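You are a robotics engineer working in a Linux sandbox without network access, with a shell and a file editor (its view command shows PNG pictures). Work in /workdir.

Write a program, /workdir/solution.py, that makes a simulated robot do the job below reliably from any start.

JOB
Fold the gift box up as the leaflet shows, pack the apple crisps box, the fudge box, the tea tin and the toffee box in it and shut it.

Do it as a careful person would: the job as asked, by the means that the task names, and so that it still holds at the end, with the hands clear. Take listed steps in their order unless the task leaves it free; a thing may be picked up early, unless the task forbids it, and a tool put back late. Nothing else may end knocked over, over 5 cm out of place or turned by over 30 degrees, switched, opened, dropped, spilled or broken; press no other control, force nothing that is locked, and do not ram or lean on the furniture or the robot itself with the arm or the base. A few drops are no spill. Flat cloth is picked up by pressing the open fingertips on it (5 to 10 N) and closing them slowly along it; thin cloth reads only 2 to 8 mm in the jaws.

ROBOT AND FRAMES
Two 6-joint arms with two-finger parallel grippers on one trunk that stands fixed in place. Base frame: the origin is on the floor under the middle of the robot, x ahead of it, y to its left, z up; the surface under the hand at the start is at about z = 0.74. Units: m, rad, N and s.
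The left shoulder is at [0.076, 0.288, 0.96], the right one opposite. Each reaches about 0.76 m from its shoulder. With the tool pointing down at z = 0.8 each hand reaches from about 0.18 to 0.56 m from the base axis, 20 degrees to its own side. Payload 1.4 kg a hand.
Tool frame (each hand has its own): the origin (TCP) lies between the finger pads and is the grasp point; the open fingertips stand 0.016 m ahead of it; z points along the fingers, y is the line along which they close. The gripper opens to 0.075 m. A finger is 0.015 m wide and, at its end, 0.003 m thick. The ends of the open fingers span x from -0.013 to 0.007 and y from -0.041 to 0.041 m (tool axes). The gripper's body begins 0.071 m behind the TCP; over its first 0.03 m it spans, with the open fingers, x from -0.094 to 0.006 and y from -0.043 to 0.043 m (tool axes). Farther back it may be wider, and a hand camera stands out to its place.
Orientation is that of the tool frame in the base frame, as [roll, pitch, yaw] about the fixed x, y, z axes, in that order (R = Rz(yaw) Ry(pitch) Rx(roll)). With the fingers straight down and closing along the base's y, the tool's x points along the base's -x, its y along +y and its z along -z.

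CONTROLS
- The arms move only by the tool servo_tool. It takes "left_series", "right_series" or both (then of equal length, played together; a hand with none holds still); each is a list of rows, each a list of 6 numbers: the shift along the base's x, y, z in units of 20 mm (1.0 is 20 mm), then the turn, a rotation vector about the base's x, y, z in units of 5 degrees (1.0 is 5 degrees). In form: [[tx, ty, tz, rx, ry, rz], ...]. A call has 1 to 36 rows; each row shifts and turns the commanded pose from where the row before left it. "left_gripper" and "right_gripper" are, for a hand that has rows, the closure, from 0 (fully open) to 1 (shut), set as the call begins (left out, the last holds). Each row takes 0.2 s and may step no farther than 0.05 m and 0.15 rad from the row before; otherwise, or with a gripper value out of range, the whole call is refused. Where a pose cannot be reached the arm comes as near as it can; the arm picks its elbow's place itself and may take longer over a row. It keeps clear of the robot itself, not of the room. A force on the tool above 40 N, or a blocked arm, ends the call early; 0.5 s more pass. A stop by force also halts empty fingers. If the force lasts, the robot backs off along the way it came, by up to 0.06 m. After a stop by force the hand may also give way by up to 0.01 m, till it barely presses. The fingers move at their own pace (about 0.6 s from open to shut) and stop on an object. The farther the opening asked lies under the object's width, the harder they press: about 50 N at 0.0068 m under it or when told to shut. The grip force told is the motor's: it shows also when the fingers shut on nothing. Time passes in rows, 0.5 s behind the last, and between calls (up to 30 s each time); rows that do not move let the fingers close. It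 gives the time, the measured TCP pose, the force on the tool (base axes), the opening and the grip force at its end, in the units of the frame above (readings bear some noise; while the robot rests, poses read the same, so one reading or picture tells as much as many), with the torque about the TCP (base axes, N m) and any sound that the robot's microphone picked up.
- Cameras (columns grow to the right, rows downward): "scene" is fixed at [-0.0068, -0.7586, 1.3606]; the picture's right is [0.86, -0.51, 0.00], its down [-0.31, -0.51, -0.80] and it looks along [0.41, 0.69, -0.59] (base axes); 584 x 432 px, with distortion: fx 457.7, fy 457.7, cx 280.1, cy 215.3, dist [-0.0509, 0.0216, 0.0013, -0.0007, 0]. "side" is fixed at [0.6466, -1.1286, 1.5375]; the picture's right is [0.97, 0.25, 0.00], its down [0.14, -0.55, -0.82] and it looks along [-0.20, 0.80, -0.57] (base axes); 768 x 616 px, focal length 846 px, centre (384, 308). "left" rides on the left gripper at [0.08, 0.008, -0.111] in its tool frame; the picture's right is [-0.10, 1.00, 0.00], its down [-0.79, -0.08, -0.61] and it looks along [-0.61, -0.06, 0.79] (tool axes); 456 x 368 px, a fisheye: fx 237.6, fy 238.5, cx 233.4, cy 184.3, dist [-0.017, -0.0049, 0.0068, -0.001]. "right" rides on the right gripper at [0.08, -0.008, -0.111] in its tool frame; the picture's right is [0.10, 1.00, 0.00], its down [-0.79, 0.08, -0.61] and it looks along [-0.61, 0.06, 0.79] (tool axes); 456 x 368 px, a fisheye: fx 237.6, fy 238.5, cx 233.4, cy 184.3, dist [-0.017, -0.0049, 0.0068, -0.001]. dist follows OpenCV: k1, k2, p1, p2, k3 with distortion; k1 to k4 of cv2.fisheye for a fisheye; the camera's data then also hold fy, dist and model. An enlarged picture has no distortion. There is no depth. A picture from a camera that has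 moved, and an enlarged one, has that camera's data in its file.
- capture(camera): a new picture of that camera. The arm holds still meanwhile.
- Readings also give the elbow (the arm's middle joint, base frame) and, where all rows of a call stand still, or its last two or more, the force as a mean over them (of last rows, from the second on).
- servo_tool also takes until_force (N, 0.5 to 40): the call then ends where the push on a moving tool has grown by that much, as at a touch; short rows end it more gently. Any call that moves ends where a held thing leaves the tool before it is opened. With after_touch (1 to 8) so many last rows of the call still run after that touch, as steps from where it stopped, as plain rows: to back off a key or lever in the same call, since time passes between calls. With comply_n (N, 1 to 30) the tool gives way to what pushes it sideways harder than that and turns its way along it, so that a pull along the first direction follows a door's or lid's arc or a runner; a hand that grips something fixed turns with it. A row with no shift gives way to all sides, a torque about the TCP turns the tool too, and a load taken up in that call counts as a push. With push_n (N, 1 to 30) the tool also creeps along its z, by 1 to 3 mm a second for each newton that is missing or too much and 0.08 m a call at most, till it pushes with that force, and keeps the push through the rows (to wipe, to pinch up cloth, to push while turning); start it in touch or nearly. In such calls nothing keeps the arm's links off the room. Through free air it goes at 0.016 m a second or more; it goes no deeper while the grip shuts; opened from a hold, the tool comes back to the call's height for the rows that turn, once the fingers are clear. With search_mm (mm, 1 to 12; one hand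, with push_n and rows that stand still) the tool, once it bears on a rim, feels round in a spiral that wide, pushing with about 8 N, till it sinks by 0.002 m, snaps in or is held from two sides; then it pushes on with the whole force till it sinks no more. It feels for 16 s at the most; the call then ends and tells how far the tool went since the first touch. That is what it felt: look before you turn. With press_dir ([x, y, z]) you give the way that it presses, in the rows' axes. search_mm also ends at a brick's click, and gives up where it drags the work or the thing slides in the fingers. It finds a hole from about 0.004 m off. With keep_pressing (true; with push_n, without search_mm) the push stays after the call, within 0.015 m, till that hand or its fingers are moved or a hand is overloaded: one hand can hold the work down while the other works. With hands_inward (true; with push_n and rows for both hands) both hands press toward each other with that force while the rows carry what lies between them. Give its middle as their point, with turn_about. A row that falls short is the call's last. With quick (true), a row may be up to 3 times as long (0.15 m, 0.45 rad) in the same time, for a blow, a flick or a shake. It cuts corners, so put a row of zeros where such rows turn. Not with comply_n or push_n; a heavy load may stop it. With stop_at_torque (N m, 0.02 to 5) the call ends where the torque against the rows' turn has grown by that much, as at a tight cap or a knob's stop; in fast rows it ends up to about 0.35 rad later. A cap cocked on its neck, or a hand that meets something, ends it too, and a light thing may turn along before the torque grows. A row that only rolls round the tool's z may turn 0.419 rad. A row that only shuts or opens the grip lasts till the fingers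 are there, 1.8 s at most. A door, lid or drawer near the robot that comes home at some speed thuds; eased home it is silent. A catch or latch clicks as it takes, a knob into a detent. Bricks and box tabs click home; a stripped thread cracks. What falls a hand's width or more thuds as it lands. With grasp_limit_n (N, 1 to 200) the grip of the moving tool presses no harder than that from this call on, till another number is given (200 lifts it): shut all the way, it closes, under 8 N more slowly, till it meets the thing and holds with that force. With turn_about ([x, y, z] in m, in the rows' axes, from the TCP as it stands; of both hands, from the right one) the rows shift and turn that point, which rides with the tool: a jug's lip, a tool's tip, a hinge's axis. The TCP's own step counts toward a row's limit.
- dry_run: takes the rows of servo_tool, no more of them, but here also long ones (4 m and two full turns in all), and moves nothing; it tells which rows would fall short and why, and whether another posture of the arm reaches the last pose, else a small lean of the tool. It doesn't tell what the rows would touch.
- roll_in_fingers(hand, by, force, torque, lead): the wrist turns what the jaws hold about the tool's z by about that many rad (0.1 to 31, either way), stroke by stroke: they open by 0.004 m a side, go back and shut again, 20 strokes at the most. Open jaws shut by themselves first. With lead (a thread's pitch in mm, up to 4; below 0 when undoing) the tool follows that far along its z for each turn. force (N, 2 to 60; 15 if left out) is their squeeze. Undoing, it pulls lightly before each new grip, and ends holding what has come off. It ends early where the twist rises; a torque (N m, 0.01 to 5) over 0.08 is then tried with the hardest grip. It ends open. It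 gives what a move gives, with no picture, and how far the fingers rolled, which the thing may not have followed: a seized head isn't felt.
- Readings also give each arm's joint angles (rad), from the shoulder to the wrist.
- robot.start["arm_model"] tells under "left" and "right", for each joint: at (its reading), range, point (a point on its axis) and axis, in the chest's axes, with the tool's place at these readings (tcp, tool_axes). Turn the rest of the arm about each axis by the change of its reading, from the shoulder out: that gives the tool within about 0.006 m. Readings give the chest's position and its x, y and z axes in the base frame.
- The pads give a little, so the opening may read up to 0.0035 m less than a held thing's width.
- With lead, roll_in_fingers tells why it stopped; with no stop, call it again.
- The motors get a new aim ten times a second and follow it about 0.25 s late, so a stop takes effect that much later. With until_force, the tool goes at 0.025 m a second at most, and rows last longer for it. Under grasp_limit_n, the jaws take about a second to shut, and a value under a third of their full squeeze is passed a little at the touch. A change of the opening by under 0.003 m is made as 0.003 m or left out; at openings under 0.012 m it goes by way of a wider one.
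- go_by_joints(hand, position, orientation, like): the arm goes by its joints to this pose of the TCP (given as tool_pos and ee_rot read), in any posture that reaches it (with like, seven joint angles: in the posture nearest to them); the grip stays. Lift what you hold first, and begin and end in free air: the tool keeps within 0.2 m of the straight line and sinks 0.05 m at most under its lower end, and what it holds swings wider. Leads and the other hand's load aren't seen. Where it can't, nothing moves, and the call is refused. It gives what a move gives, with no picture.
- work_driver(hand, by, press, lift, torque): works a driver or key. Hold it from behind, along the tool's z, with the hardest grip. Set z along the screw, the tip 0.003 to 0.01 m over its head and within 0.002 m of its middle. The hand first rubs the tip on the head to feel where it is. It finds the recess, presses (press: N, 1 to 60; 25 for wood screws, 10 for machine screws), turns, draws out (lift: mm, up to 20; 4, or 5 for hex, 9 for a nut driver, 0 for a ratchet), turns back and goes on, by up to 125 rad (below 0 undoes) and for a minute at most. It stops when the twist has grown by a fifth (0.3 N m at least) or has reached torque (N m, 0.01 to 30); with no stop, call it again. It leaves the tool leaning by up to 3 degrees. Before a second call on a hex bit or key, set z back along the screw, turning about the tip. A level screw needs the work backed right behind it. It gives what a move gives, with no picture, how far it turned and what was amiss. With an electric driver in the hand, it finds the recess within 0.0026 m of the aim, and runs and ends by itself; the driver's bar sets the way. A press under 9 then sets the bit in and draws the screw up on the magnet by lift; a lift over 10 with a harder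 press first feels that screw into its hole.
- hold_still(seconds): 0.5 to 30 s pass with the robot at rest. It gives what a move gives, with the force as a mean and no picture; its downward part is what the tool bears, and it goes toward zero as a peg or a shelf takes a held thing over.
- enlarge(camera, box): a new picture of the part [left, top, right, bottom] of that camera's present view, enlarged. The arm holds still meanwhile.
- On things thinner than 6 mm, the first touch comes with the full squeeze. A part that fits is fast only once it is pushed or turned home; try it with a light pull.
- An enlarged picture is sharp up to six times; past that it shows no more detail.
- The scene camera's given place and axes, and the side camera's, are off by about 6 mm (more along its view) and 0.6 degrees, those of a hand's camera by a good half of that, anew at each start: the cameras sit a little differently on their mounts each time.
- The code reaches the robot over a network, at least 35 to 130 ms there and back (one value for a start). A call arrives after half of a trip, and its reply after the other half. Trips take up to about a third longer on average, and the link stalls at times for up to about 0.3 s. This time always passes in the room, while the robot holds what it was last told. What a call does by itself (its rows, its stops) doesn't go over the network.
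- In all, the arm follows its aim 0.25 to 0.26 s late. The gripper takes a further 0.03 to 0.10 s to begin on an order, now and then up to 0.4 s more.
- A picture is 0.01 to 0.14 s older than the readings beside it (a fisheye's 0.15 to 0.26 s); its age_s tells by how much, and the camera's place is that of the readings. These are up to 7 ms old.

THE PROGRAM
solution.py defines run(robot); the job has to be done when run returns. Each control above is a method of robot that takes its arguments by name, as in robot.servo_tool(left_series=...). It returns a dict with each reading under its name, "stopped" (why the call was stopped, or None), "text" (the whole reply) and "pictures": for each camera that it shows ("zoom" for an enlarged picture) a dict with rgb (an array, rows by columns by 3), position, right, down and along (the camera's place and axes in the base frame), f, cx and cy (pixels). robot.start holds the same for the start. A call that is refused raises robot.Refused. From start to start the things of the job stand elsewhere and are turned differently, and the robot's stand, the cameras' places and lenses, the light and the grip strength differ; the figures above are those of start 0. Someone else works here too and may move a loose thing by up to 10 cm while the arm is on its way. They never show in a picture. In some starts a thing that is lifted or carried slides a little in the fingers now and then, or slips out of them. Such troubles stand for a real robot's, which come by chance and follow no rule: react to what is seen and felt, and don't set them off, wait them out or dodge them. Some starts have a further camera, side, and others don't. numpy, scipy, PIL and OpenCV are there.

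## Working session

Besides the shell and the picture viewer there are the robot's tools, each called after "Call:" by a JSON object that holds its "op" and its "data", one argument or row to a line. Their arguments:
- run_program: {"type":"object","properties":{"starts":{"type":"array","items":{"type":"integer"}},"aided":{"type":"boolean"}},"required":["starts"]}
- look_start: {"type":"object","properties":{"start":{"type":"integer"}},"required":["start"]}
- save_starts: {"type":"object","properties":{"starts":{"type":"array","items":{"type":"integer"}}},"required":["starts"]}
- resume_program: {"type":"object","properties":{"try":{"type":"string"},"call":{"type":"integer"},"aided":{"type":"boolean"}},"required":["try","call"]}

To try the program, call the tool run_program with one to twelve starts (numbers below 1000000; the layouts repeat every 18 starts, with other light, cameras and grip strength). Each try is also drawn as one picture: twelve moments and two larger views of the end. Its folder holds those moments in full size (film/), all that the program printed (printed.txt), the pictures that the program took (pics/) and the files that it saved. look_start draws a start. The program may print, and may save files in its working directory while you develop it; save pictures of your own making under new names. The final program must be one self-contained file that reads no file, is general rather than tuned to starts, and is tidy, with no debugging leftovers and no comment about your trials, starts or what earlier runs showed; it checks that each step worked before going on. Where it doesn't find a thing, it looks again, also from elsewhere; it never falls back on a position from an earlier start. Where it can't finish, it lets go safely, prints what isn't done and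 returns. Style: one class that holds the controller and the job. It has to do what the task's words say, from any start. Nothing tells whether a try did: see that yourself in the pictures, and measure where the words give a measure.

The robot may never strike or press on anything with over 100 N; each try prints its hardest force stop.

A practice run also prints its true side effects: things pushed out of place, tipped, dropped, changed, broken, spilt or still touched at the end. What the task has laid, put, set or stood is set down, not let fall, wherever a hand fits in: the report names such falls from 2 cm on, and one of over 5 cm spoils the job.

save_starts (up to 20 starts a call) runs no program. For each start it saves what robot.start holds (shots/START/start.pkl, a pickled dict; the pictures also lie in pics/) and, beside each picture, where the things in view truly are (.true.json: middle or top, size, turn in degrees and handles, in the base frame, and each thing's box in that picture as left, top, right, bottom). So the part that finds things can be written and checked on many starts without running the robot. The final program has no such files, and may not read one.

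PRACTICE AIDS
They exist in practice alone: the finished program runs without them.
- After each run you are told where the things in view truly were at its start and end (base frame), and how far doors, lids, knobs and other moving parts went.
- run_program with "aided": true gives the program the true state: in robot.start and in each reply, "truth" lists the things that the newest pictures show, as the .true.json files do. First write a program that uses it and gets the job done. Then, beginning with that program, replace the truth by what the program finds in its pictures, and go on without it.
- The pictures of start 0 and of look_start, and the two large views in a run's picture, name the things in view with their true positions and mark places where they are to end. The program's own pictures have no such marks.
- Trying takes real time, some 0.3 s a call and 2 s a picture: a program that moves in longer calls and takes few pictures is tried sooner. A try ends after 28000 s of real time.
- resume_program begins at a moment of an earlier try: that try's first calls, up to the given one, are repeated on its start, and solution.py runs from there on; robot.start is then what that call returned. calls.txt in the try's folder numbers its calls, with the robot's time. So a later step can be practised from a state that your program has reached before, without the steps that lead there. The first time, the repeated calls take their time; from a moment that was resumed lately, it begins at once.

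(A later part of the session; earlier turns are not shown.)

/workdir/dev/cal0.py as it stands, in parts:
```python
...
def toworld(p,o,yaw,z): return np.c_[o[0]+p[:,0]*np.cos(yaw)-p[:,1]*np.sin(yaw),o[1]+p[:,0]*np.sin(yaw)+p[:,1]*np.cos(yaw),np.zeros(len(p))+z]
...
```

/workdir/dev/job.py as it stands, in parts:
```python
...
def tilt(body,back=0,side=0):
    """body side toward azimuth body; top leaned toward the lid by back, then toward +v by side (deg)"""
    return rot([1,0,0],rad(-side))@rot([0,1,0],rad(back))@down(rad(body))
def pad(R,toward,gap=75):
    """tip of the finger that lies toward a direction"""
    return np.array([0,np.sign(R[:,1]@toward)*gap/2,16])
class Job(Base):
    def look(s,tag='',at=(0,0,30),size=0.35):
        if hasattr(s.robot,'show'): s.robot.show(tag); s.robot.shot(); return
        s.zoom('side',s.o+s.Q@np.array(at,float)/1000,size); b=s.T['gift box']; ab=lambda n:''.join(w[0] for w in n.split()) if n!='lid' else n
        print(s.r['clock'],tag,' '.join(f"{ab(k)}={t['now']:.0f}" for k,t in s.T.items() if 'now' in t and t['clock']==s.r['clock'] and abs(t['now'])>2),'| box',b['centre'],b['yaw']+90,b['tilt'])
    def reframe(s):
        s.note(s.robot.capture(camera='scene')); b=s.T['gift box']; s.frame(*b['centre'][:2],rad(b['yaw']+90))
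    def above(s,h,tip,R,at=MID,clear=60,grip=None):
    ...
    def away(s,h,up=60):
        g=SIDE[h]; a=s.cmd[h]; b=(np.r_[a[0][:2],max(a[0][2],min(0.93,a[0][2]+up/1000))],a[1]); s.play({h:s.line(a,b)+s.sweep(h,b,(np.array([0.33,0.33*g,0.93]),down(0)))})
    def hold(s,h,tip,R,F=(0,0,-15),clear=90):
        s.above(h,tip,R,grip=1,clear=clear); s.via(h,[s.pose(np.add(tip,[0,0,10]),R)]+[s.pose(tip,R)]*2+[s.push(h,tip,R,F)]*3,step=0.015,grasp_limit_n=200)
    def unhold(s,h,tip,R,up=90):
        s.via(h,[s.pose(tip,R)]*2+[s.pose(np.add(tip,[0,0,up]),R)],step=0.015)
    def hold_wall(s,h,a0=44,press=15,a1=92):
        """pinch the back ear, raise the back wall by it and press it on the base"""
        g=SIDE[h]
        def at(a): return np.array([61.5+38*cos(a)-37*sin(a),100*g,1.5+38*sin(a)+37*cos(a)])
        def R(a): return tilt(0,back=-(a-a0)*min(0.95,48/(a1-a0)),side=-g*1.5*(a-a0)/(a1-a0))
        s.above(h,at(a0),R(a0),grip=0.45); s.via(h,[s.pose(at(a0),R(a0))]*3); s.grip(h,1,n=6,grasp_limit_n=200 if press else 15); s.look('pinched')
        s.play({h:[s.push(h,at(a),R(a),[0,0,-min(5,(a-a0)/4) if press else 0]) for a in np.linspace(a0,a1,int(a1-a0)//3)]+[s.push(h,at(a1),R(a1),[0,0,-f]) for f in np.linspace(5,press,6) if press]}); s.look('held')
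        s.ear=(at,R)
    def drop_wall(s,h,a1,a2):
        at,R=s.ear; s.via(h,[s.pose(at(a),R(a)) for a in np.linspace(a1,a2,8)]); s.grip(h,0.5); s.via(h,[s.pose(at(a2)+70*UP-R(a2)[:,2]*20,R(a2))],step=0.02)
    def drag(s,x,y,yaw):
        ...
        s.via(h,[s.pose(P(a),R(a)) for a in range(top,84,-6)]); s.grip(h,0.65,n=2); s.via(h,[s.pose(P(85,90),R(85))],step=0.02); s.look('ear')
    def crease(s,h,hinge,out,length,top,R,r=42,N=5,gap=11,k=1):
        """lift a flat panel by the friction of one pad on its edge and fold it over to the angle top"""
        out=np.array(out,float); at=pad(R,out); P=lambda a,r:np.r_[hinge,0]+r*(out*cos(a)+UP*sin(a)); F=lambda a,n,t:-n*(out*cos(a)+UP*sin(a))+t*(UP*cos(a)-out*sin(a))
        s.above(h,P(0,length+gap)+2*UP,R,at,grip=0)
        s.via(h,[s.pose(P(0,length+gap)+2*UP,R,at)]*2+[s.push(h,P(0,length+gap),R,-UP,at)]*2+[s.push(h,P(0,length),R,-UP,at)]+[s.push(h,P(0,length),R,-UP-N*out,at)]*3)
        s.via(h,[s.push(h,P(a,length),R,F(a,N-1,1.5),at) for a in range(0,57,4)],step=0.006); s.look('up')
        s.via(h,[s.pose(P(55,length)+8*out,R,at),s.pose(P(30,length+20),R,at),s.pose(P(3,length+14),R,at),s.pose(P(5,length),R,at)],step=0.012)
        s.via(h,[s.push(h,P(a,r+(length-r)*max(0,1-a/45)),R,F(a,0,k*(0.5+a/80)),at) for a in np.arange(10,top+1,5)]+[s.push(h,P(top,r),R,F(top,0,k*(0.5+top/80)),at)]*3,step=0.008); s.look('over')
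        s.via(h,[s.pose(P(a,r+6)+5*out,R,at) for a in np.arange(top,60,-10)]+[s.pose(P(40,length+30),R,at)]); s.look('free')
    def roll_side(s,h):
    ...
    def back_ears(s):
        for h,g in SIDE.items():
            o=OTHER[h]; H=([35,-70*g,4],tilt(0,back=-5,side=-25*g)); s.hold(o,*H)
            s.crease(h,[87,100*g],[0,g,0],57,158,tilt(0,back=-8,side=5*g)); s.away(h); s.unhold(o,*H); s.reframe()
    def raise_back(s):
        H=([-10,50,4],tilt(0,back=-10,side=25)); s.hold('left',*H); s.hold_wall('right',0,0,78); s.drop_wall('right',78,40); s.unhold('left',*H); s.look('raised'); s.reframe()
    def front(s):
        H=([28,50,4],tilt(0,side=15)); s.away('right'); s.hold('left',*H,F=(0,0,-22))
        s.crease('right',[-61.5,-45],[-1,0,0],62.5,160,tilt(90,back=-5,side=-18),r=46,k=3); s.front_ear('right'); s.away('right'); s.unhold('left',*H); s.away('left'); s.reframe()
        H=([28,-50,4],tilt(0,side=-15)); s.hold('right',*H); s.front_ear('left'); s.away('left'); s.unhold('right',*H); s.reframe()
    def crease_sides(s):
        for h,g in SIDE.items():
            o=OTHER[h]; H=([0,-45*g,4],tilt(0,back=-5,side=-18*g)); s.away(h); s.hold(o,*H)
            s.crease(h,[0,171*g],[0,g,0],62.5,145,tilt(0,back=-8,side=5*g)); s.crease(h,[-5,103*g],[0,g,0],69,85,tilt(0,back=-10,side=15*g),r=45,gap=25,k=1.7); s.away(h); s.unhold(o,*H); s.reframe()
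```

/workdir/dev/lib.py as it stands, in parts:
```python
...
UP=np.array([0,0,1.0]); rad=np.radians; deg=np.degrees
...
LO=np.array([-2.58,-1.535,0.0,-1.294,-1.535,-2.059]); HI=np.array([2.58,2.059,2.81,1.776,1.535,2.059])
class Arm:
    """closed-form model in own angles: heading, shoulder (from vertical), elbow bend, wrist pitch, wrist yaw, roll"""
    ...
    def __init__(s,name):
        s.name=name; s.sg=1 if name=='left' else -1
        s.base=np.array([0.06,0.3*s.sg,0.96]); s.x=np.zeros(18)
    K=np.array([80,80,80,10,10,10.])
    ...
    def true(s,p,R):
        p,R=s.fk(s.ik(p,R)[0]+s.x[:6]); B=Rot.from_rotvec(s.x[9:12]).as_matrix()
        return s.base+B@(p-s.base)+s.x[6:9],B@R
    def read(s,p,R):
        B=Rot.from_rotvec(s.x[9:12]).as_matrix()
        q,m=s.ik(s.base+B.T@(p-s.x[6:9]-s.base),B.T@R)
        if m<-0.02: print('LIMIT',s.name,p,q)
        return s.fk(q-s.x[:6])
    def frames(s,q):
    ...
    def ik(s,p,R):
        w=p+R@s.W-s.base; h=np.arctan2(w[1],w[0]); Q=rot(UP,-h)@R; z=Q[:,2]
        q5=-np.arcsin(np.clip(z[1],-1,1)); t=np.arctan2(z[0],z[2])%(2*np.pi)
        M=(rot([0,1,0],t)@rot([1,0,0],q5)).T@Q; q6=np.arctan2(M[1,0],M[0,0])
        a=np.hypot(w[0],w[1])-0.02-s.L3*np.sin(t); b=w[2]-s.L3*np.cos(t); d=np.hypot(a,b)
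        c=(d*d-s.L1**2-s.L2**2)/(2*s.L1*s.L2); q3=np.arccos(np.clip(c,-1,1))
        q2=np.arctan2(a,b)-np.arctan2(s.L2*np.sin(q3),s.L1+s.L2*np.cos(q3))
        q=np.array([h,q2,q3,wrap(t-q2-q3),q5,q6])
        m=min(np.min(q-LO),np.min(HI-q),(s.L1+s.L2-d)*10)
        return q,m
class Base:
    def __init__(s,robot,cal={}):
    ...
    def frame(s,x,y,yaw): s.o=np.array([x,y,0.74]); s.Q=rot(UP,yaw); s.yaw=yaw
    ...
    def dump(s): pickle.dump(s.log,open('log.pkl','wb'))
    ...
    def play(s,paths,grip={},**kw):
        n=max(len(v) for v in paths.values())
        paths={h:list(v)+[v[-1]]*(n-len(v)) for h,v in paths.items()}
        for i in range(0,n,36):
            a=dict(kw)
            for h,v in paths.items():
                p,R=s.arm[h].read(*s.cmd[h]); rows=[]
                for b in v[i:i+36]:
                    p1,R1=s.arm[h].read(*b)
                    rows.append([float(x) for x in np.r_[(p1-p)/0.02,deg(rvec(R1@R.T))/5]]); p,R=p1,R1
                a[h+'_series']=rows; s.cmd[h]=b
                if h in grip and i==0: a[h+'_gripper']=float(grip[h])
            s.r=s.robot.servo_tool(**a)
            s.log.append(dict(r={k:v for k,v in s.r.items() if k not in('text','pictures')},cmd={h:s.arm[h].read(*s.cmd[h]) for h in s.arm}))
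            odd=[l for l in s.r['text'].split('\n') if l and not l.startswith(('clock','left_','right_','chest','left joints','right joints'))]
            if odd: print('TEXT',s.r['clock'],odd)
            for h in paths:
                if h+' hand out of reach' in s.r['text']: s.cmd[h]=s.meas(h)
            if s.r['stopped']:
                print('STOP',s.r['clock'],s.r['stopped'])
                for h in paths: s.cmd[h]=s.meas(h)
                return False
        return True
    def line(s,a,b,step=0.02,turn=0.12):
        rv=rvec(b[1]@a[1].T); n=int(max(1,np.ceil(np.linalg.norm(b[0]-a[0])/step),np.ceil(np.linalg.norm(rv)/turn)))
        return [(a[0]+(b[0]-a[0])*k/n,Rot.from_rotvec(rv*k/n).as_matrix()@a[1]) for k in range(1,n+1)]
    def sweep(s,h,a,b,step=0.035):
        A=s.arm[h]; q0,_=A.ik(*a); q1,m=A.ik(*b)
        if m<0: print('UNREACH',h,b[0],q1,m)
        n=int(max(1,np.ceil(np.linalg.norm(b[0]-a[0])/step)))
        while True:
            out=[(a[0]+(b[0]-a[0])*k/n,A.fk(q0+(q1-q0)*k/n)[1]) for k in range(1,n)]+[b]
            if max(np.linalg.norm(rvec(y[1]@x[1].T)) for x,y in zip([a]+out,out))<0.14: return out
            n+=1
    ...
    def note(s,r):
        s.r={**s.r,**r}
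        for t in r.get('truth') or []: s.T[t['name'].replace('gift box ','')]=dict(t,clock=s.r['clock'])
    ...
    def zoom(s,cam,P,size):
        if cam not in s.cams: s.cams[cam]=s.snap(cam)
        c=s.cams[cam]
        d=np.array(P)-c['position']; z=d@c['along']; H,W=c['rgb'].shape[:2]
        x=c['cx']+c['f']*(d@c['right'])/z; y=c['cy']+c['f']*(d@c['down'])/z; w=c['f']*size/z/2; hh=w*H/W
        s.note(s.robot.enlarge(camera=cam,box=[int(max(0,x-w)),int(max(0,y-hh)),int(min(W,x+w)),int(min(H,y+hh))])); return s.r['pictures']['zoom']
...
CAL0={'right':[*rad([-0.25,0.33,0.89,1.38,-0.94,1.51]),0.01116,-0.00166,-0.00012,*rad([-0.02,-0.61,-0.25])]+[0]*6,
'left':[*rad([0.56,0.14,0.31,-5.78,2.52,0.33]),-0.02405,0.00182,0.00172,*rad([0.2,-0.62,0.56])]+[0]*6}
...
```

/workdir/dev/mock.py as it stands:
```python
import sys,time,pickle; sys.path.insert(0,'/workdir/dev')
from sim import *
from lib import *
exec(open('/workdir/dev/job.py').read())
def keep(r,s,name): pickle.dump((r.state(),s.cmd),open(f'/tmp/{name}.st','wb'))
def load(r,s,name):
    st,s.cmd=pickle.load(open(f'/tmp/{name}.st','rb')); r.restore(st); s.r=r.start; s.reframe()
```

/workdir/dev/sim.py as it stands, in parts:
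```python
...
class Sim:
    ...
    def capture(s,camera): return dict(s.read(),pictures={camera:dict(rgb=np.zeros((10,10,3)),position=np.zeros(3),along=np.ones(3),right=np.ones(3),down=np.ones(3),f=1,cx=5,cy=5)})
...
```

View /workdir/pics/m.png

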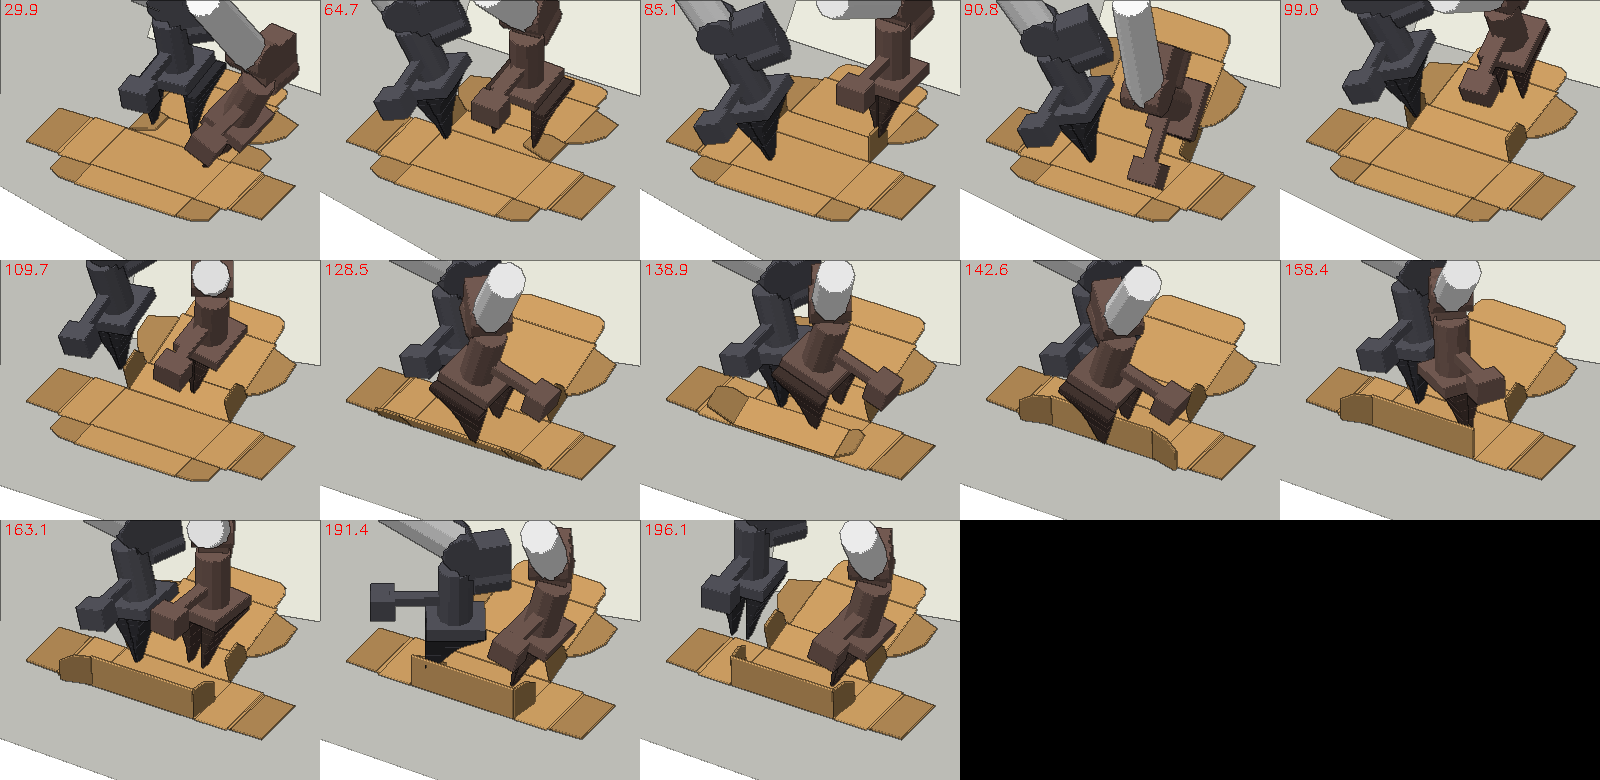

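```bash
cd /workdir; cat > dev/lay.py <<'EOF'
import json,glob,numpy as np
L=[]
for k in range(18):
    T={}
    for f in sorted(glob.glob(f'/workdir/shots/{k}/pics/*.true.json')):
        for t in json.load(open(f))['things']: T[t['name']]=t
    b=T['gift box']; L.append(((*b['centre'][:2],(b['yaw']+90+180)%360-180),[(*T[n]['centre'][:2],T[n]['yaw']) for n in('apple crisps box','fudge box','tea tin','toffee box')]))
if __name__=='__main__':
    import cv2; from cal0 import OUT,toworld
    ims=[]
    for k,(b,it) in enumerate(L):
        im=np.full((230,270,3),255,np.uint8); px=lambda p:np.int32(np.c_[135-p[:,1]*190,205-p[:,0]*220*190/220])
        cv2.polylines(im,[px(np.array([[0,-.43],[.168,-.43],[.168,.43],[0,.43]]))],0,(0,0,0))
        cv2.fillPoly(im,[px(toworld(OUT,b,np.radians(b[2]),0))],(120,170,210)); cv2.polylines(im,[px(toworld(OUT,(.4,0),0,0))],1,(0,0,255))
        cv2.polylines(im,[px(toworld(np.array([[.32,-.21],[.32,.21],[.5,.21],[.5,-.21]]),b,np.radians(b[2]),0))],1,(128,128,128))
        for p,c in zip(it,[(0,128,0),(180,130,250),(200,80,0),(0,140,255)]): cv2.fillPoly(im,[px(toworld(np.array([[1,1],[1,-1],[-1,-1],[-1,1]])*[.034,.022],p,np.radians(p[2]),0))],c)
        for y in(.3,-.3): cv2.ellipse(im,tuple(px(np.array([[.06,y]]))[0].tolist()),(int(.53*190),)*2,0,180,360,(200,200,200))
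        cv2.putText(im,f'{k}: {b[0]:.2f} {b[1]:.2f} {b[2]:.0f}',(3,225),0,.45,(0,0,0)); ims.append(im)
    cv2.imwrite('/workdir/pics/m.png',np.vstack([np.hstack(ims[i:i+6]) for i in(0,6,12)]))
EOF
python3 dev/lay.py
```

```text
(no output)
```

View /workdir/pics/m.png

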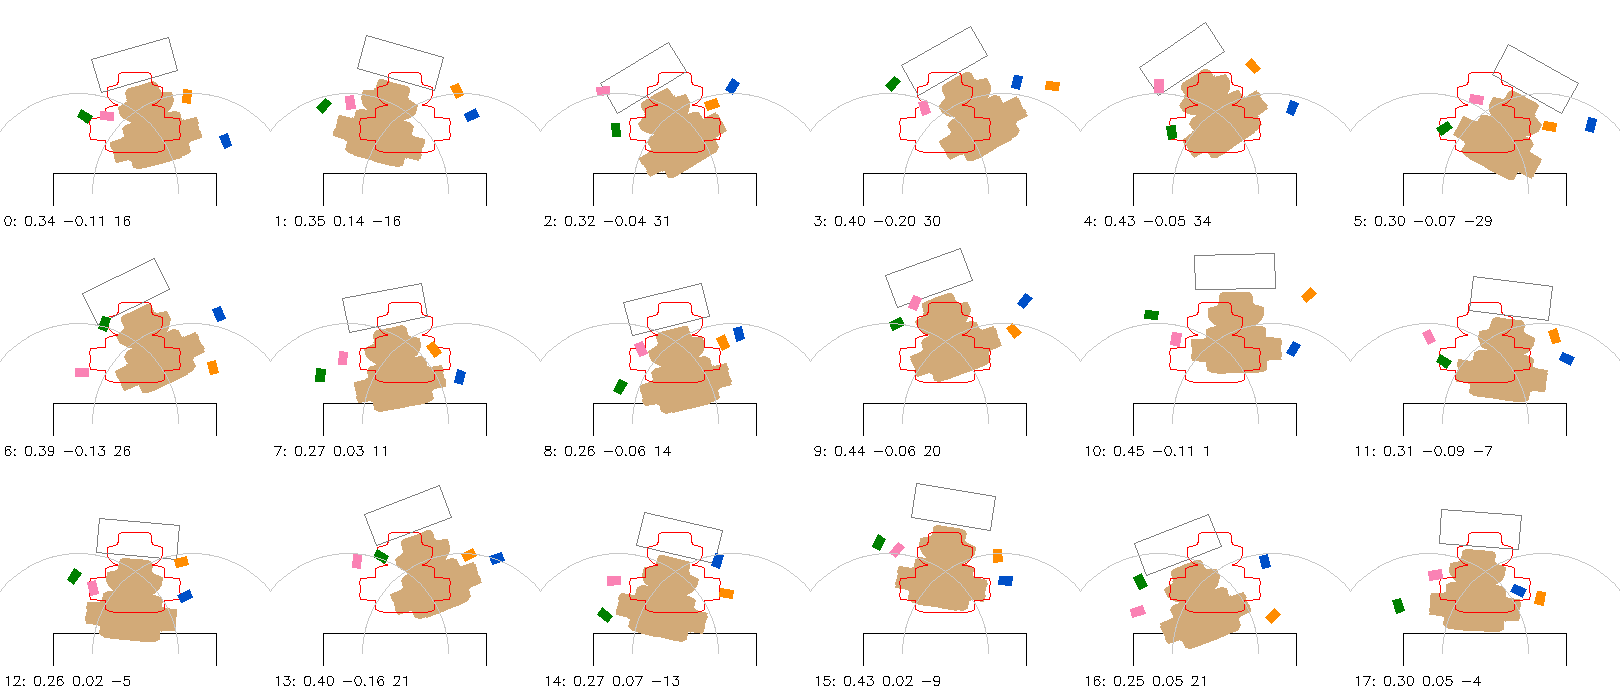

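```bash
cd /workdir; python3 - <<'EOF'
s=open('dev/job.py').read()
s=s.replace("def hold_wall(s,h,a0=44,press=15,a1=92):","def hold_wall(s,h,a0=44,press=15,a1=92,l0=0):")
s=s.replace("back=-(a-a0)*min(0.95,48/(a1-a0))","back=l0-(a-a0)").replace("grasp_limit_n=200 if press else 15","grasp_limit_n=200")
s=s.replace("[0,0,-min(5,(a-a0)/4) if press else 0]","[0,0,-min(4,(a-a0)/4) if press else 0]")
s=s.replace("H=([35,-70*g,4],tilt(0,back=-5,side=-25*g))","H=([5,-55*g,4],tilt(0,back=-5,side=-25*g))")
s=s.replace("s.hold_wall('right',0,0,78); s.drop_wall('right',78,40);","s.hold_wall('right',0,0,62,10); s.drop_wall('right',62,28); s.hold_wall('right',25,0,85,10); s.drop_wall('right',85,42);")
s=s.replace("""        s.note(s.robot.capture(camera='scene')); b=s.T['gift box']; s.frame(*b['centre'][:2],rad(b['yaw']+90))""",
"""        if hasattr(s.robot,'show'): s.note(s.robot.read())
        else: s.zoom('side',s.o,0.3)
        b=s.T['gift box']; s.frame(*b['centre'][:2],rad(b['yaw']+90))""")
open('dev/job.py','w').write(s)
EOF
cat > dev/mk.sh <<'EOF'
#!/bin/bash
cd /workdir; cat dev/lib.py dev/job.py dev/$1.py > solution.py; python3 -m py_compile solution.py
EOF
cat > dev/e7.py <<'EOF'
def run(robot,cal=CAL0):
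    s=Job(robot,cal); s.note(robot.start); s.frame(0.342,-0.112,rad(15.6))
    s.away('right'); s.away('left'); s.back_ears(); s.raise_back(); s.drag(.39,-0.095,5); s.look('dragged'); s.reframe(); s.front(); s.dump()
    return s
EOF
cat > /tmp/t.py <<'EOF'
exec(open('/workdir/dev/mock.py').read()); exec(open('/workdir/dev/e7.py').read())
r=Sim(); r.view=dict(az=-150,el=35,size=0.55,at=(0,0,.07)); s=run(r,{}); keep(r,s,'front')
s.crease_sides(); s.hold_wall('left',38,l0=5); s.roll_side('right')
print(r.hits)
EOF
cd /tmp; time python3 t.py; cd /workdir; dev/mk.sh e7
```

```text
19.9 up lbe=64 | box [343.0, -111.0] 14.8 0.0
29.9 over lbe=162 | box [342.0, -112.0] 15.1 0.0
33.4 free lbe=90 | box [342.0, -112.0] 15.2 0.0
55.1 up lbe=86 rbe=56 | box [346.0, -112.0] 16.3 0.0
64.9 over lbe=85 rbe=161 | box [343.0, -113.0] 15.9 0.0
68.4 free lbe=85 rbe=90 | box [342.0, -113.0] 15.7 0.0
UNREACH right [ 0.4677 -0.1817  0.93  ] [ 0.2815  1.1856  0.      2.1305 -0.001   0.0056] -0.35450147678104904
LIMIT right [ 0.4448 -0.2064  0.93  ] [ 0.2365  0.8877  0.5463  1.853  -0.0034  0.0064]
LIMIT right [ 0.4677 -0.1817  0.93  ] [ 0.2815  1.1856  0.      2.1305 -0.001   0.0056]
LIMIT right [ 0.4677 -0.1817  0.9048] [ 0.2815  1.2307  0.      2.0855 -0.001   0.0056]
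LIMIT right [ 0.4677 -0.1817  0.8795] [ 0.2815  1.1491  0.2622  1.9049 -0.001   0.0056]
84.9 pinched lbe=90 rbe=90 | box [342.0, -112.0] 16.6 0.0
89.4 held bw=62 lbe=83 rbe=90 | box [347.0, -111.0] 14.1 0.0
UNREACH right [ 0.4493 -0.1869  0.8962] [ 0.2817  0.9788  0.5222  1.8151 -0.001   0.0058] -0.039059843199243494
LIMIT right [ 0.4493 -0.1869  0.8962] [ 0.2817  0.9788  0.5222  1.8151 -0.001   0.0058]
99.6 pinched bw=25 lid=-3 lbe=90 rbe=90 | box [350.0, -109.0] 15.5 0.0
104.1 held bw=83 lbe=88 rbe=88 | box [348.0, -111.0] 12.1 0.3
112.3 raised bw=38 lid=-3 lbe=90 rbe=90 | box [356.0, -107.0] 15.0 0.1
120.6 dragged bw=38 lid=-3 lbe=90 rbe=90 | box [390.0, -96.0] 8.1 0.1
139.6 up fw=49 bw=38 lid=-3 lbe=90 rbe=90 | box [391.0, -97.0] 8.8 0.0
150.2 over fw=158 bw=38 lid=-3 lbe=90 lfe=-39 low=2 rbe=90 rfe=-40 | box [389.0, -99.0] 8.9 0.0
153.9 free fw=88 bw=38 lid=-3 lbe=90 lfe=-16 low=2 rbe=90 rfe=-17 | box [388.0, -98.0] 8.8 0.0
169.7 ear fw=89 bw=38 lid=-3 lbe=90 lfe=-16 low=2 rbe=90 rfe=147 | box [389.0, -97.0] 9.8 0.0
174.4 ear fw=88 bw=38 lid=-3 lbe=90 lfe=-16 low=2 rbe=90 rfe=81 | box [388.0, -97.0] 9.5 0.0
UNREACH left [0.3057 0.0211 0.93  ] [-0.7679  0.2662  1.4827  1.3927 -0.     -2.3998] -0.34077714230364586
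LIMIT left [0.3077 0.0468 0.93  ] [-0.6941  0.2245  1.5351  1.3819  0.     -2.19  ]
LIMIT left [0.3057 0.0211 0.93  ] [-0.7679  0.2662  1.4827  1.3927 -0.     -2.3998]
LIMIT left [0.3057 0.0211 0.9047] [-0.7679  0.2878  1.5579  1.2959 -0.     -2.3998]
LIMIT left [0.3057 0.0211 0.8793] [-0.7679  0.3182  1.6233  1.2    -0.     -2.3998]
LIMIT left [0.3057 0.0211 0.854 ] [-0.7679  0.3573  1.6793  1.105  -0.     -2.3998]
LIMIT left [0.3057 0.0211 0.854 ] [-0.7679  0.3573  1.6793  1.105  -0.     -2.3998]
LIMIT left [0.3057 0.0211 0.854 ] [-0.7679  0.3573  1.6793  1.105  -0.     -2.3998]
LIMIT left [0.3057 0.0211 0.8454] [-0.7679  0.3725  1.6961  1.073  -0.     -2.3998]
LIMIT left [0.3057 0.0211 0.8369] [-0.7679  0.3886  1.7118  1.0412 -0.     -2.3998]
LIMIT left [0.3057 0.0211 0.8283] [-0.7679  0.4056  1.7265  1.0095 -0.     -2.3998]
LIMIT left [0.3057 0.0211 0.8197] [-0.7679  0.4236  1.74    0.978  -0.     -2.3998]
LIMIT left [0.3057 0.0211 0.8111] [-0.7679  0.4424  1.7525  0.9467 -0.     -2.3998]
LIMIT left [0.3057 0.0211 0.8026] [-0.7679  0.4621  1.7639  0.9156 -0.     -2.3998]
LIMIT left [0.3057 0.0211 0.794 ] [-0.7679  0.4827  1.7742  0.8847 -0.     -2.3998]
LIMIT left [0.3057 0.0211 0.794 ] [-0.7679  0.4827  1.7742  0.8847 -0.     -2.3998]
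LIMIT left [0.3057 0.0211 0.794 ] [-0.7679  0.4827  1.7742  0.8847 -0.     -2.3998]
LIMIT left [0.3057 0.0211 0.794 ] [-0.7679  0.4827  1.7742  0.8847 -0.     -2.3998]
LIMIT left [0.3057 0.0211 0.794 ] [-0.7679  0.4827  1.7742  0.8847 -0.     -2.3998]
LIMIT left [0.3057 0.0211 0.794 ] [-0.7679  0.4827  1.7742  0.8847 -0.     -2.3998]
LIMIT left [0.3057 0.0211 0.794 ] [-0.7679  0.4827  1.7742  0.8847 -0.     -2.3998]
LIMIT left [0.3057 0.0211 0.794 ] [-0.7679  0.4827  1.7742  0.8847 -0.     -2.3998]
LIMIT left [0.3057 0.0211 0.794 ] [-0.7679  0.4827  1.7742  0.8847 -0.     -2.3998]
LIMIT left [0.3057 0.0211 0.794 ] [-0.7679  0.4827  1.7742  0.8847 -0.     -2.3998]
LIMIT left [0.3057 0.0211 0.794 ] [-0.7679  0.4827  1.7742  0.8847 -0.     -2.3998]
LIMIT left [0.3083 0.0214 0.794 ] [-0.7619  0.4877  1.7661  0.8878 -0.     -2.3938]
LIMIT left [0.3109 0.0215 0.794 ] [-0.7501  0.4998  1.7463  0.8956 -0.     -2.3121]
LIMIT left [0.3135 0.0213 0.794 ] [-0.7381  0.5148  1.7215  0.9053 -0.     -2.2129]
LIMIT left [0.3161 0.021  0.794 ] [-0.7278  0.5311  1.6945  0.9161 -0.     -2.1153]
202.3 ear fw=90 bw=38 lid=-3 lbe=90 lfe=149 rbe=90 rfe=81 | box [388.0, -95.0] 9.0 0.0
207.0 ear fw=88 bw=38 lid=-3 lbe=90 lfe=82 rbe=90 rfe=81 | box [386.0, -95.0] 9.6 0.0
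227.8 up fw=88 bw=38 lid=-3 lbe=90 lfe=82 lwt=22 liw=30 rbe=90 rfe=81 | box [385.0, -96.0] 9.6 0.0
237.6 over fw=88 bw=38 lid=-3 lbe=90 lfe=82 lwt=78 liw=75 rbe=90 rfe=81 | box [384.0, -96.0] 9.5 0.0
240.9 free fw=88 bw=38 lid=-3 lbe=90 lfe=82 lwt=39 liw=38 rbe=90 rfe=81 | box [384.0, -96.0] 9.5 0.0
249.8 up fw=86 bw=38 lid=-3 lbe=90 lfe=85 low=52 lwt=42 liw=38 rbe=90 rfe=81 | box [382.0, -97.0] 9.7 0.0
257.2 over fw=87 bw=37 lid=-3 lbe=90 lfe=89 low=85 lwt=40 liw=38 rbe=90 rfe=81 | box [382.0, -97.0] 9.6 0.0
259.9 free fw=87 bw=38 lid=-3 lbe=90 lfe=84 low=43 lwt=40 liw=38 rbe=90 rfe=81 | box [382.0, -97.0] 9.5 0.0
284.1 up fw=87 bw=38 lid=-3 lbe=90 lfe=84 low=43 lwt=40 liw=38 rbe=90 rfe=81 rwt=22 riw=32 | box [384.0, -97.0] 10.9 0.0
293.7 over fw=87 bw=38 lid=-3 lbe=90 lfe=83 low=43 lwt=40 liw=38 rbe=90 rfe=81 rwt=77 riw=74 | box [385.0, -97.0] 11.6 0.0
297.0 free fw=87 bw=38 lid=-3 lbe=90 lfe=83 low=43 lwt=40 liw=38 rbe=90 rfe=81 rwt=39 riw=37 | box [385.0, -97.0] 11.5 0.0
305.9 up fw=86 bw=38 lid=-3 lbe=90 lfe=82 low=43 lwt=40 liw=38 rbe=90 rfe=85 row=56 rwt=40 riw=37 | box [381.0, -94.0] 8.8 0.0
313.3 over fw=86 bw=38 lid=-3 lbe=90 lfe=83 low=42 lwt=39 liw=38 rbe=90 rfe=89 row=80 rwt=40 riw=37 | box [377.0, -93.0] 6.4 0.0
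315.8 free fw=86 bw=38 lid=-3 lbe=90 lfe=83 low=42 lwt=39 liw=38 rbe=90 rfe=82 row=40 rwt=40 riw=37 | box [377.0, -93.0] 6.5 0.0
UNREACH left [0.4361 0.0135 0.87  ] [-0.5722  1.2889  0.      1.9203  0.0553 -0.6855] -0.14425996346657377
LIMIT left [0.4361 0.0135 0.87  ] [-0.5722  1.2889  0.      1.9203  0.0553 -0.6855]
LIMIT left [0.4361 0.0135 0.87  ] [-0.5722  1.2889  0.      1.9203  0.0553 -0.6855]
LIMIT left [0.4361 0.0135 0.87  ] [-0.5722  1.2889  0.      1.9203  0.0553 -0.6855]
LIMIT left [0.4361 0.0135 0.86  ] [-0.5722  1.3073  0.      1.9018  0.0553 -0.6855]
LIMIT left [0.4361 0.0135 0.85  ] [-0.5722  1.326   0.      1.8831  0.0553 -0.6855]
325.9 pinched fw=86 bw=38 lid=-3 lbe=90 lfe=83 low=43 lwt=40 liw=38 rbe=90 rfe=82 row=40 rwt=40 riw=37 | box [378.0, -93.0] 6.9 0.0
331.2 held fw=87 bw=92 lbe=89 lfe=82 low=28 lwt=47 liw=47 rbe=90 rfe=83 row=40 rwt=40 riw=37 | box [374.0, -99.0] 7.8 0.0
337.9 roll fw=87 bw=92 lbe=88 lfe=82 low=27 lwt=47 liw=47 rbe=90 rfe=84 row=49 rwt=54 riw=51 | box [367.0, -108.0] 7.8 0.5
339.0 roll fw=86 bw=92 lbe=88 lfe=82 low=28 lwt=47 liw=47 rbe=90 rfe=86 row=60 rwt=55 riw=52 | box [366.0, -107.0] 7.7 0.6
339.9 roll fw=86 bw=92 lbe=88 lfe=82 low=27 lwt=47 liw=47 rbe=90 rfe=87 row=70 rwt=55 riw=51 | box [368.0, -106.0] 8.0 0.8
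340.8 roll fw=86 bw=92 lbe=88 lfe=82 low=27 lwt=47 liw=47 rbe=90 rfe=88 row=77 rwt=58 riw=53 | box [368.0, -105.0] 7.8 0.4
341.9 close fw=87 bw=92 lid=-2 lbe=89 lfe=82 low=27 lwt=48 liw=47 rbe=90 rfe=89 row=82 rwt=66 riw=63 | box [367.0, -104.0] 7.0 0.1
343.0 close fw=87 bw=92 lid=-2 lbe=90 lfe=82 low=28 lwt=48 liw=48 rbe=90 rfe=90 row=86 rwt=69 riw=79 | box [366.0, -102.0] 6.0 0.3
344.1 close fw=87 bw=92 lid=-4 lbe=92 lfe=82 low=29 lwt=49 liw=48 rbe=90 rfe=90 row=88 rwt=78 riw=87 | box [361.0, -101.0] 4.5 0.6
345.0 close fw=88 bw=92 lid=-3 lbe=91 lfe=82 low=28 lwt=49 liw=48 rbe=90 rfe=90 row=90 rwt=81 riw=96 | box [363.0, -101.0] 5.4 0.8
  [sim] latch right 345.0
346.3 shut fw=88 bw=91 lid=-2 lbe=91 lfe=82 low=28 lwt=49 liw=48 rbe=90 rfe=90 row=90 rwt=90 riw=90 | box [362.0, -100.0] 5.8 0.3
{('limit', 'right'): (94.3, [0.28, 0.98, 0.52, 1.82, -0.0, 0.01]), ('limit', 'left'): (322.1, [-0.57, 1.27, 0.15, 1.79, 0.06, -0.69]), ('right inner wall', 'toffee box'): (261.9, np.float64(0.3)), ('left inner wall', 'left5'): (306.0, np.float64(6.8)), ('lid flap', 'right3'): (343.5, np.float64(1.2))}
real	1m9.458s
user	1m9.539s
sys	0m0.088s
```

```bash
cd /workdir; python3 - <<'EOF'
s=open('dev/lib.py').read()
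s=s.replace("""        return q,m
class Base:""","""        s.room=np.r_[q-LO,HI-q,(s.L1+s.L2-d)*10]
        return q,m
    HULL=np.array([[x,y,z] for x,ys,z in((.102,.026,-.1),(.102,.026,-.14),(-.095,.062,-.06),(.007,.062,-.06),(0,.04,.016)) for y in(-ys,ys)])
    def slack(s,p,R):
        s.ik(p,R); c=p+s.HULL@R.T
        return np.r_[s.room-0.04,10*np.maximum(c[:,0]-0.195,c[:,2]-0.86)]
    def tame(s,p,R):
        tip=p+R[:,2]*0.016; turn=lambda w:(lambda Q:(tip-Q[:,2]*0.016,Q))(Rot.from_rotvec(w).as_matrix()@R); w=np.zeros(3)
        for _ in range(30):
            g=s.slack(*turn(w)); bad=g<-0.002
            if not bad.any(): break
            J=np.array([(s.slack(*turn(w+d))-g)[bad]/0.01 for d in np.eye(3)*0.01]).T
            d=-J.T@np.linalg.solve(J@J.T+0.01*np.eye(len(J)),g[bad]); w=w+d*min(1,0.04/np.linalg.norm(d))
        s.tamed=max(s.tamed,deg(np.linalg.norm(w)))
        return turn(w)
class Base:""")
s=s.replace("s.x=np.zeros(18)","s.x=np.zeros(18); s.tamed=0")
s=s.replace("        if m<-0.02: print('LIMIT',s.name,p,q)\n","")
s=s.replace("        if m<0: print('UNREACH',h,b[0],q1,m)\n","")
s=s.replace("A=s.arm[h]; q0,_=A.ik(*a); q1,m=A.ik(*b)","A=s.arm[h]; a=A.tame(*a); b=A.tame(*b); q0,_=A.ik(*a); q1,m=A.ik(*b)")
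s=s.replace("""        n=max(len(v) for v in paths.values())
""","""        for h in paths:
            A=s.arm[h]; out=[s.cmd[h]]; A.tamed=0
            for b in paths[h]: out+=s.line(out[-1],A.tame(*b),0.045,0.14)
            paths[h]=out[1:]
            if A.tamed>8: print('tamed',h,s.r['clock'],round(A.tamed))
        n=max(len(v) for v in paths.values())
""")
open('dev/lib.py','w').write(s)
s=open('dev/job.py').read()
a=s.index("    def crease_sides")
s=s[:a]+'''    def crease_side(s,h,back):
        g=SIDE[h]; o=OTHER[h]; H=([-10,-45*g,4],tilt(0,back=back,side=-18*g)); s.away(h); s.hold(o,*H,F=(0,0,-20))
        s.crease(h,[-8,171*g],[0,g,0],62.5,145,tilt(0,back=back,side=5*g)); s.crease(h,[-12,103*g],[0,g,0],69,85,tilt(0,back=back,side=15*g),r=45,gap=25,k=1.7); s.away(h); s.unhold(o,*H); s.reframe()
'''
open('dev/job.py','w').write(s)
EOF
cat > /tmp/t.py <<'EOF'
exec(open('/workdir/dev/mock.py').read()); exec(open('/workdir/dev/e7.py').read())
r=Sim(); r.shot=lambda:0; s=run(r,{}); keep(r,s,'front'); print(r.hits)
EOF
cd /tmp; time python3 t.py | cut -c1-150; cd /workdir; dev/mk.sh e7
```

```text
19.9 up lbe=64 | box [343.0, -111.0] 14.8 0.0
29.9 over lbe=162 | box [342.0, -112.0] 15.1 0.0
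33.4 free lbe=90 | box [342.0, -112.0] 15.2 0.0
tamed left 42.3 17
55.5 up lbe=90 rbe=55 | box [342.0, -112.0] 15.7 0.0
65.3 over lbe=90 rbe=161 | box [338.0, -112.0] 15.0 0.0
68.8 free lbe=90 rbe=89 | box [337.0, -111.0] 14.9 0.0
tamed left 75.3 28
tamed right 79.8 11
86.1 pinched lbe=90 rbe=89 | box [333.0, -108.0] 15.6 0.0
90.6 held bw=62 lid=-12 lbe=90 rbe=90 | box [336.0, -105.0] 16.6 0.0
100.8 pinched bw=24 lid=-5 lbe=90 rbe=88 | box [332.0, -105.0] 15.5 0.0
105.3 held bw=71 lid=-23 lbe=90 rbe=90 | box [334.0, -108.0] 15.4 0.0
tamed left 110.2 13
113.5 raised bw=30 lid=-12 lbe=90 rbe=89 | box [347.0, -106.0] 20.8 0.1
122.2 dragged bw=30 lid=-12 lbe=90 rbe=89 | box [389.0, -94.0] 11.1 0.1
141.2 up fw=49 bw=30 lid=-12 lbe=90 rbe=89 | box [390.0, -96.0] 12.1 0.1
151.8 over fw=158 bw=30 lid=-12 lbe=90 lfe=-38 rbe=89 rfe=-39 | box [388.0, -95.0] 11.7 0.0
155.5 free fw=87 bw=30 lid=-12 lbe=90 lfe=-16 low=2 rbe=89 rfe=-16 | box [387.0, -95.0] 11.6 0.0
171.3 ear fw=90 bw=30 lid=-12 lbe=90 lfe=-16 rbe=89 rfe=150 | box [396.0, -75.0] 10.1 0.0
176.0 ear fw=87 bw=30 lid=-12 lbe=90 lfe=-16 rbe=89 rfe=83 | box [401.0, -66.0] 9.6 0.0
tamed left 190.3 14
tamed left 193.6 14
tamed left 197.0 13
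204.1 ear fw=90 bw=30 lid=-12 lbe=90 lfe=150 rbe=89 rfe=83 | box [400.0, -64.0] 10.0 0.0
208.8 ear fw=87 bw=30 lid=-12 lbe=90 lfe=83 rbe=89 rfe=83 | box [399.0, -64.0] 10.5 0.0
{('left5', 'lid'): (89.9, np.float64(11.5)), ('left back ear', 'left5'): (105.9, np.float64(5.5)), ('fudge box', 'left inner wall'): (170.5, np.float6
real	0m44.965s
user	0m44.994s
sys	0m0.068s
```

```bash
cd /workdir; python3 - <<'EOF'
s=open('dev/job.py').read()
s=s.replace("gap=11,k=1):","gap=11,k=1,jaw=45):").replace("at=pad(R,out); P=lambda a,r","at=pad(R,out,jaw); P=lambda a,r").replace("2*UP,R,at,grip=0)","2*UP,R,at,grip=1-jaw/75)")
s=s.replace("H=([5,-55*g,4],tilt(0,back=-5,side=-25*g))","H=([85,-42*g,4],tilt(0,back=-10,side=-16*g))").replace("tilt(0,back=-8,side=5*g)); s.away(h); s.unhold(o,*H); s.reframe()","tilt(0,back=-8,side=9*g)); s.away(h); s.unhold(o,*H); s.reframe()")
s=s.replace("H=([-10,50,4],tilt(0,back=-10,side=25)); s.hold('left',*H); s.hold_wall('right',0,0,62,10); s.drop_wall('right',62,28); s.hold_wall('right',25,0,85,10); s.drop_wall('right',85,42); s.unhold('left',*H);","s.away('left'); s.hold_wall('right',0,0,55,0); s.drop_wall('right',55,25); s.reframe(); s.hold_wall('right',22,0,82,10); s.drop_wall('right',82,40);")
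s=s.replace("tilt(90,back=-5,side=-18),r=46,k=3)","tilt(90,back=-9,side=-18),r=46,k=3)").replace("145,tilt(0,back=back,side=5*g))","145,tilt(0,back=back,side=9*g))").replace("r=45,gap=25,k=1.7)","r=45,gap=25,k=1.7,jaw=75)")
open('dev/job.py','w').write(s)
EOF
sed -i 's/drag(.39,-0.095,5)/drag(.395,-0.095,0)/' dev/e7.py; cd /tmp; python3 t.py | cut -c1-250 | awk 'NR>5'; cd /workdir; dev/mk.sh e7
```

```text
68.8 free lbe=90 rbe=88 | box [336.0, -112.0] 14.2 0.0
83.8 pinched lbe=90 rbe=90 | box [337.0, -112.0] 14.3 0.3
87.9 held fw=2 bw=51 lid=-2 lbe=90 rbe=93 | box [323.0, -120.0] 16.3 2.5
98.5 pinched bw=18 lid=-3 lbe=90 rbe=90 | box [335.0, -111.0] 13.6 15.0
103.0 held bw=62 lbe=90 rbe=91 | box [336.0, -109.0] 14.2 0.5
107.9 raised bw=25 lid=-3 lbe=90 rbe=88 | box [337.0, -111.0] 13.7 0.1
119.2 dragged bw=25 lid=-3 lbe=90 rbe=88 | box [392.0, -96.0] 4.5 0.1
137.8 up fw=48 bw=25 lid=-3 lbe=90 low=2 rbe=88 | box [393.0, -96.0] 5.2 0.0
148.2 over fw=160 bw=25 lid=-3 lbe=90 lfe=-44 low=3 rbe=88 rfe=-45 | box [391.0, -99.0] 5.7 0.0
151.9 free fw=89 bw=25 lid=-3 lbe=90 lfe=-19 low=2 rbe=88 rfe=-20 | box [390.0, -99.0] 5.7 0.0
167.7 ear fw=90 bw=24 lid=-3 lbe=86 lfe=-19 rbe=88 rfe=147 | box [384.0, -106.0] 7.1 0.1
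172.4 ear fw=89 bw=25 lid=-3 lbe=83 lfe=-19 rbe=88 rfe=81 | box [380.0, -108.0] 6.7 0.1
tamed left 186.3 16
tamed left 189.4 16
tamed left 192.8 16
200.1 ear fw=92 bw=25 lid=-3 lbe=90 lfe=134 rbe=88 rfe=81 | box [380.0, -103.0] 6.2 0.0
204.8 ear fw=89 bw=25 lid=-3 lbe=90 lfe=74 rbe=88 rfe=81 | box [380.0, -105.0] 6.7 0.0
{('fudge box', 'left inner wall'): (116.8, np.float64(0.3)), ('leaflet', 'lid flap'): (176.7, np.float64(0.3))}
```

```bash
cd /workdir
python3 - <<'EOF'
s=open('dev/job.py').read()
s=s.replace("s.away('left'); s.hold_wall('right',0,0,55,0); s.drop_wall('right',55,25); s.reframe(); s.hold_wall('right',22,0,82,10); s.drop_wall('right',82,40);","H=([-5,55,4],tilt(-80,side=25)); s.hold('left',*H); s.hold_wall('right',0,0,55,0); s.drop_wall('right',55,25); s.hold_wall('right',22,0,84,10); s.drop_wall('right',84,42); s.unhold('left',*H);")
open('dev/job.py','w').write(s)
EOF
cd /tmp; python3 t.py | cut -c1-250 | awk 'NR>6'; cd /workdir; dev/mk.sh e7
```

```text
86.9 pinched lbe=90 rbe=90 | box [336.0, -109.0] 14.8 0.0
91.0 held bw=55 lid=-2 lbe=90 rbe=91 | box [335.0, -108.0] 15.3 0.0
101.6 pinched bw=20 lid=-3 lbe=90 rbe=89 | box [336.0, -109.0] 15.4 0.0
106.1 held bw=81 lbe=90 rbe=91 | box [335.0, -112.0] 14.9 0.0
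113.9 raised bw=36 lid=-3 lbe=90 rbe=88 | box [338.0, -111.0] 15.8 0.1
124.6 dragged bw=36 lid=-3 lbe=90 rbe=88 | box [382.0, -97.0] 9.2 0.1
143.4 up fw=48 bw=36 lid=-3 lbe=90 rbe=88 | box [383.0, -98.0] 10.1 0.0
153.8 over fw=160 bw=36 lid=-3 lbe=90 lfe=-45 low=3 rbe=88 rfe=-45 | box [380.0, -100.0] 10.4 0.0
157.5 free fw=89 bw=36 lid=-3 lbe=90 lfe=-20 low=2 rbe=88 rfe=-20 | box [379.0, -100.0] 10.3 0.0
173.3 ear fw=90 bw=36 lid=-3 lbe=90 lfe=-20 low=2 rbe=88 rfe=147 | box [379.0, -100.0] 11.1 0.0
178.0 ear fw=89 bw=36 lid=-3 lbe=90 lfe=-20 low=2 rbe=88 rfe=81 | box [377.0, -101.0] 10.8 0.0
tamed left 191.9 21
tamed left 195.0 21
tamed left 198.4 21
205.9 ear fw=90 bw=36 lid=-3 lbe=90 lfe=150 rbe=88 rfe=81 | box [377.0, -101.0] 11.3 0.0
210.6 ear fw=89 bw=36 lid=-3 lbe=90 lfe=83 rbe=88 rfe=81 | box [376.0, -101.0] 11.4 0.0
{}
```

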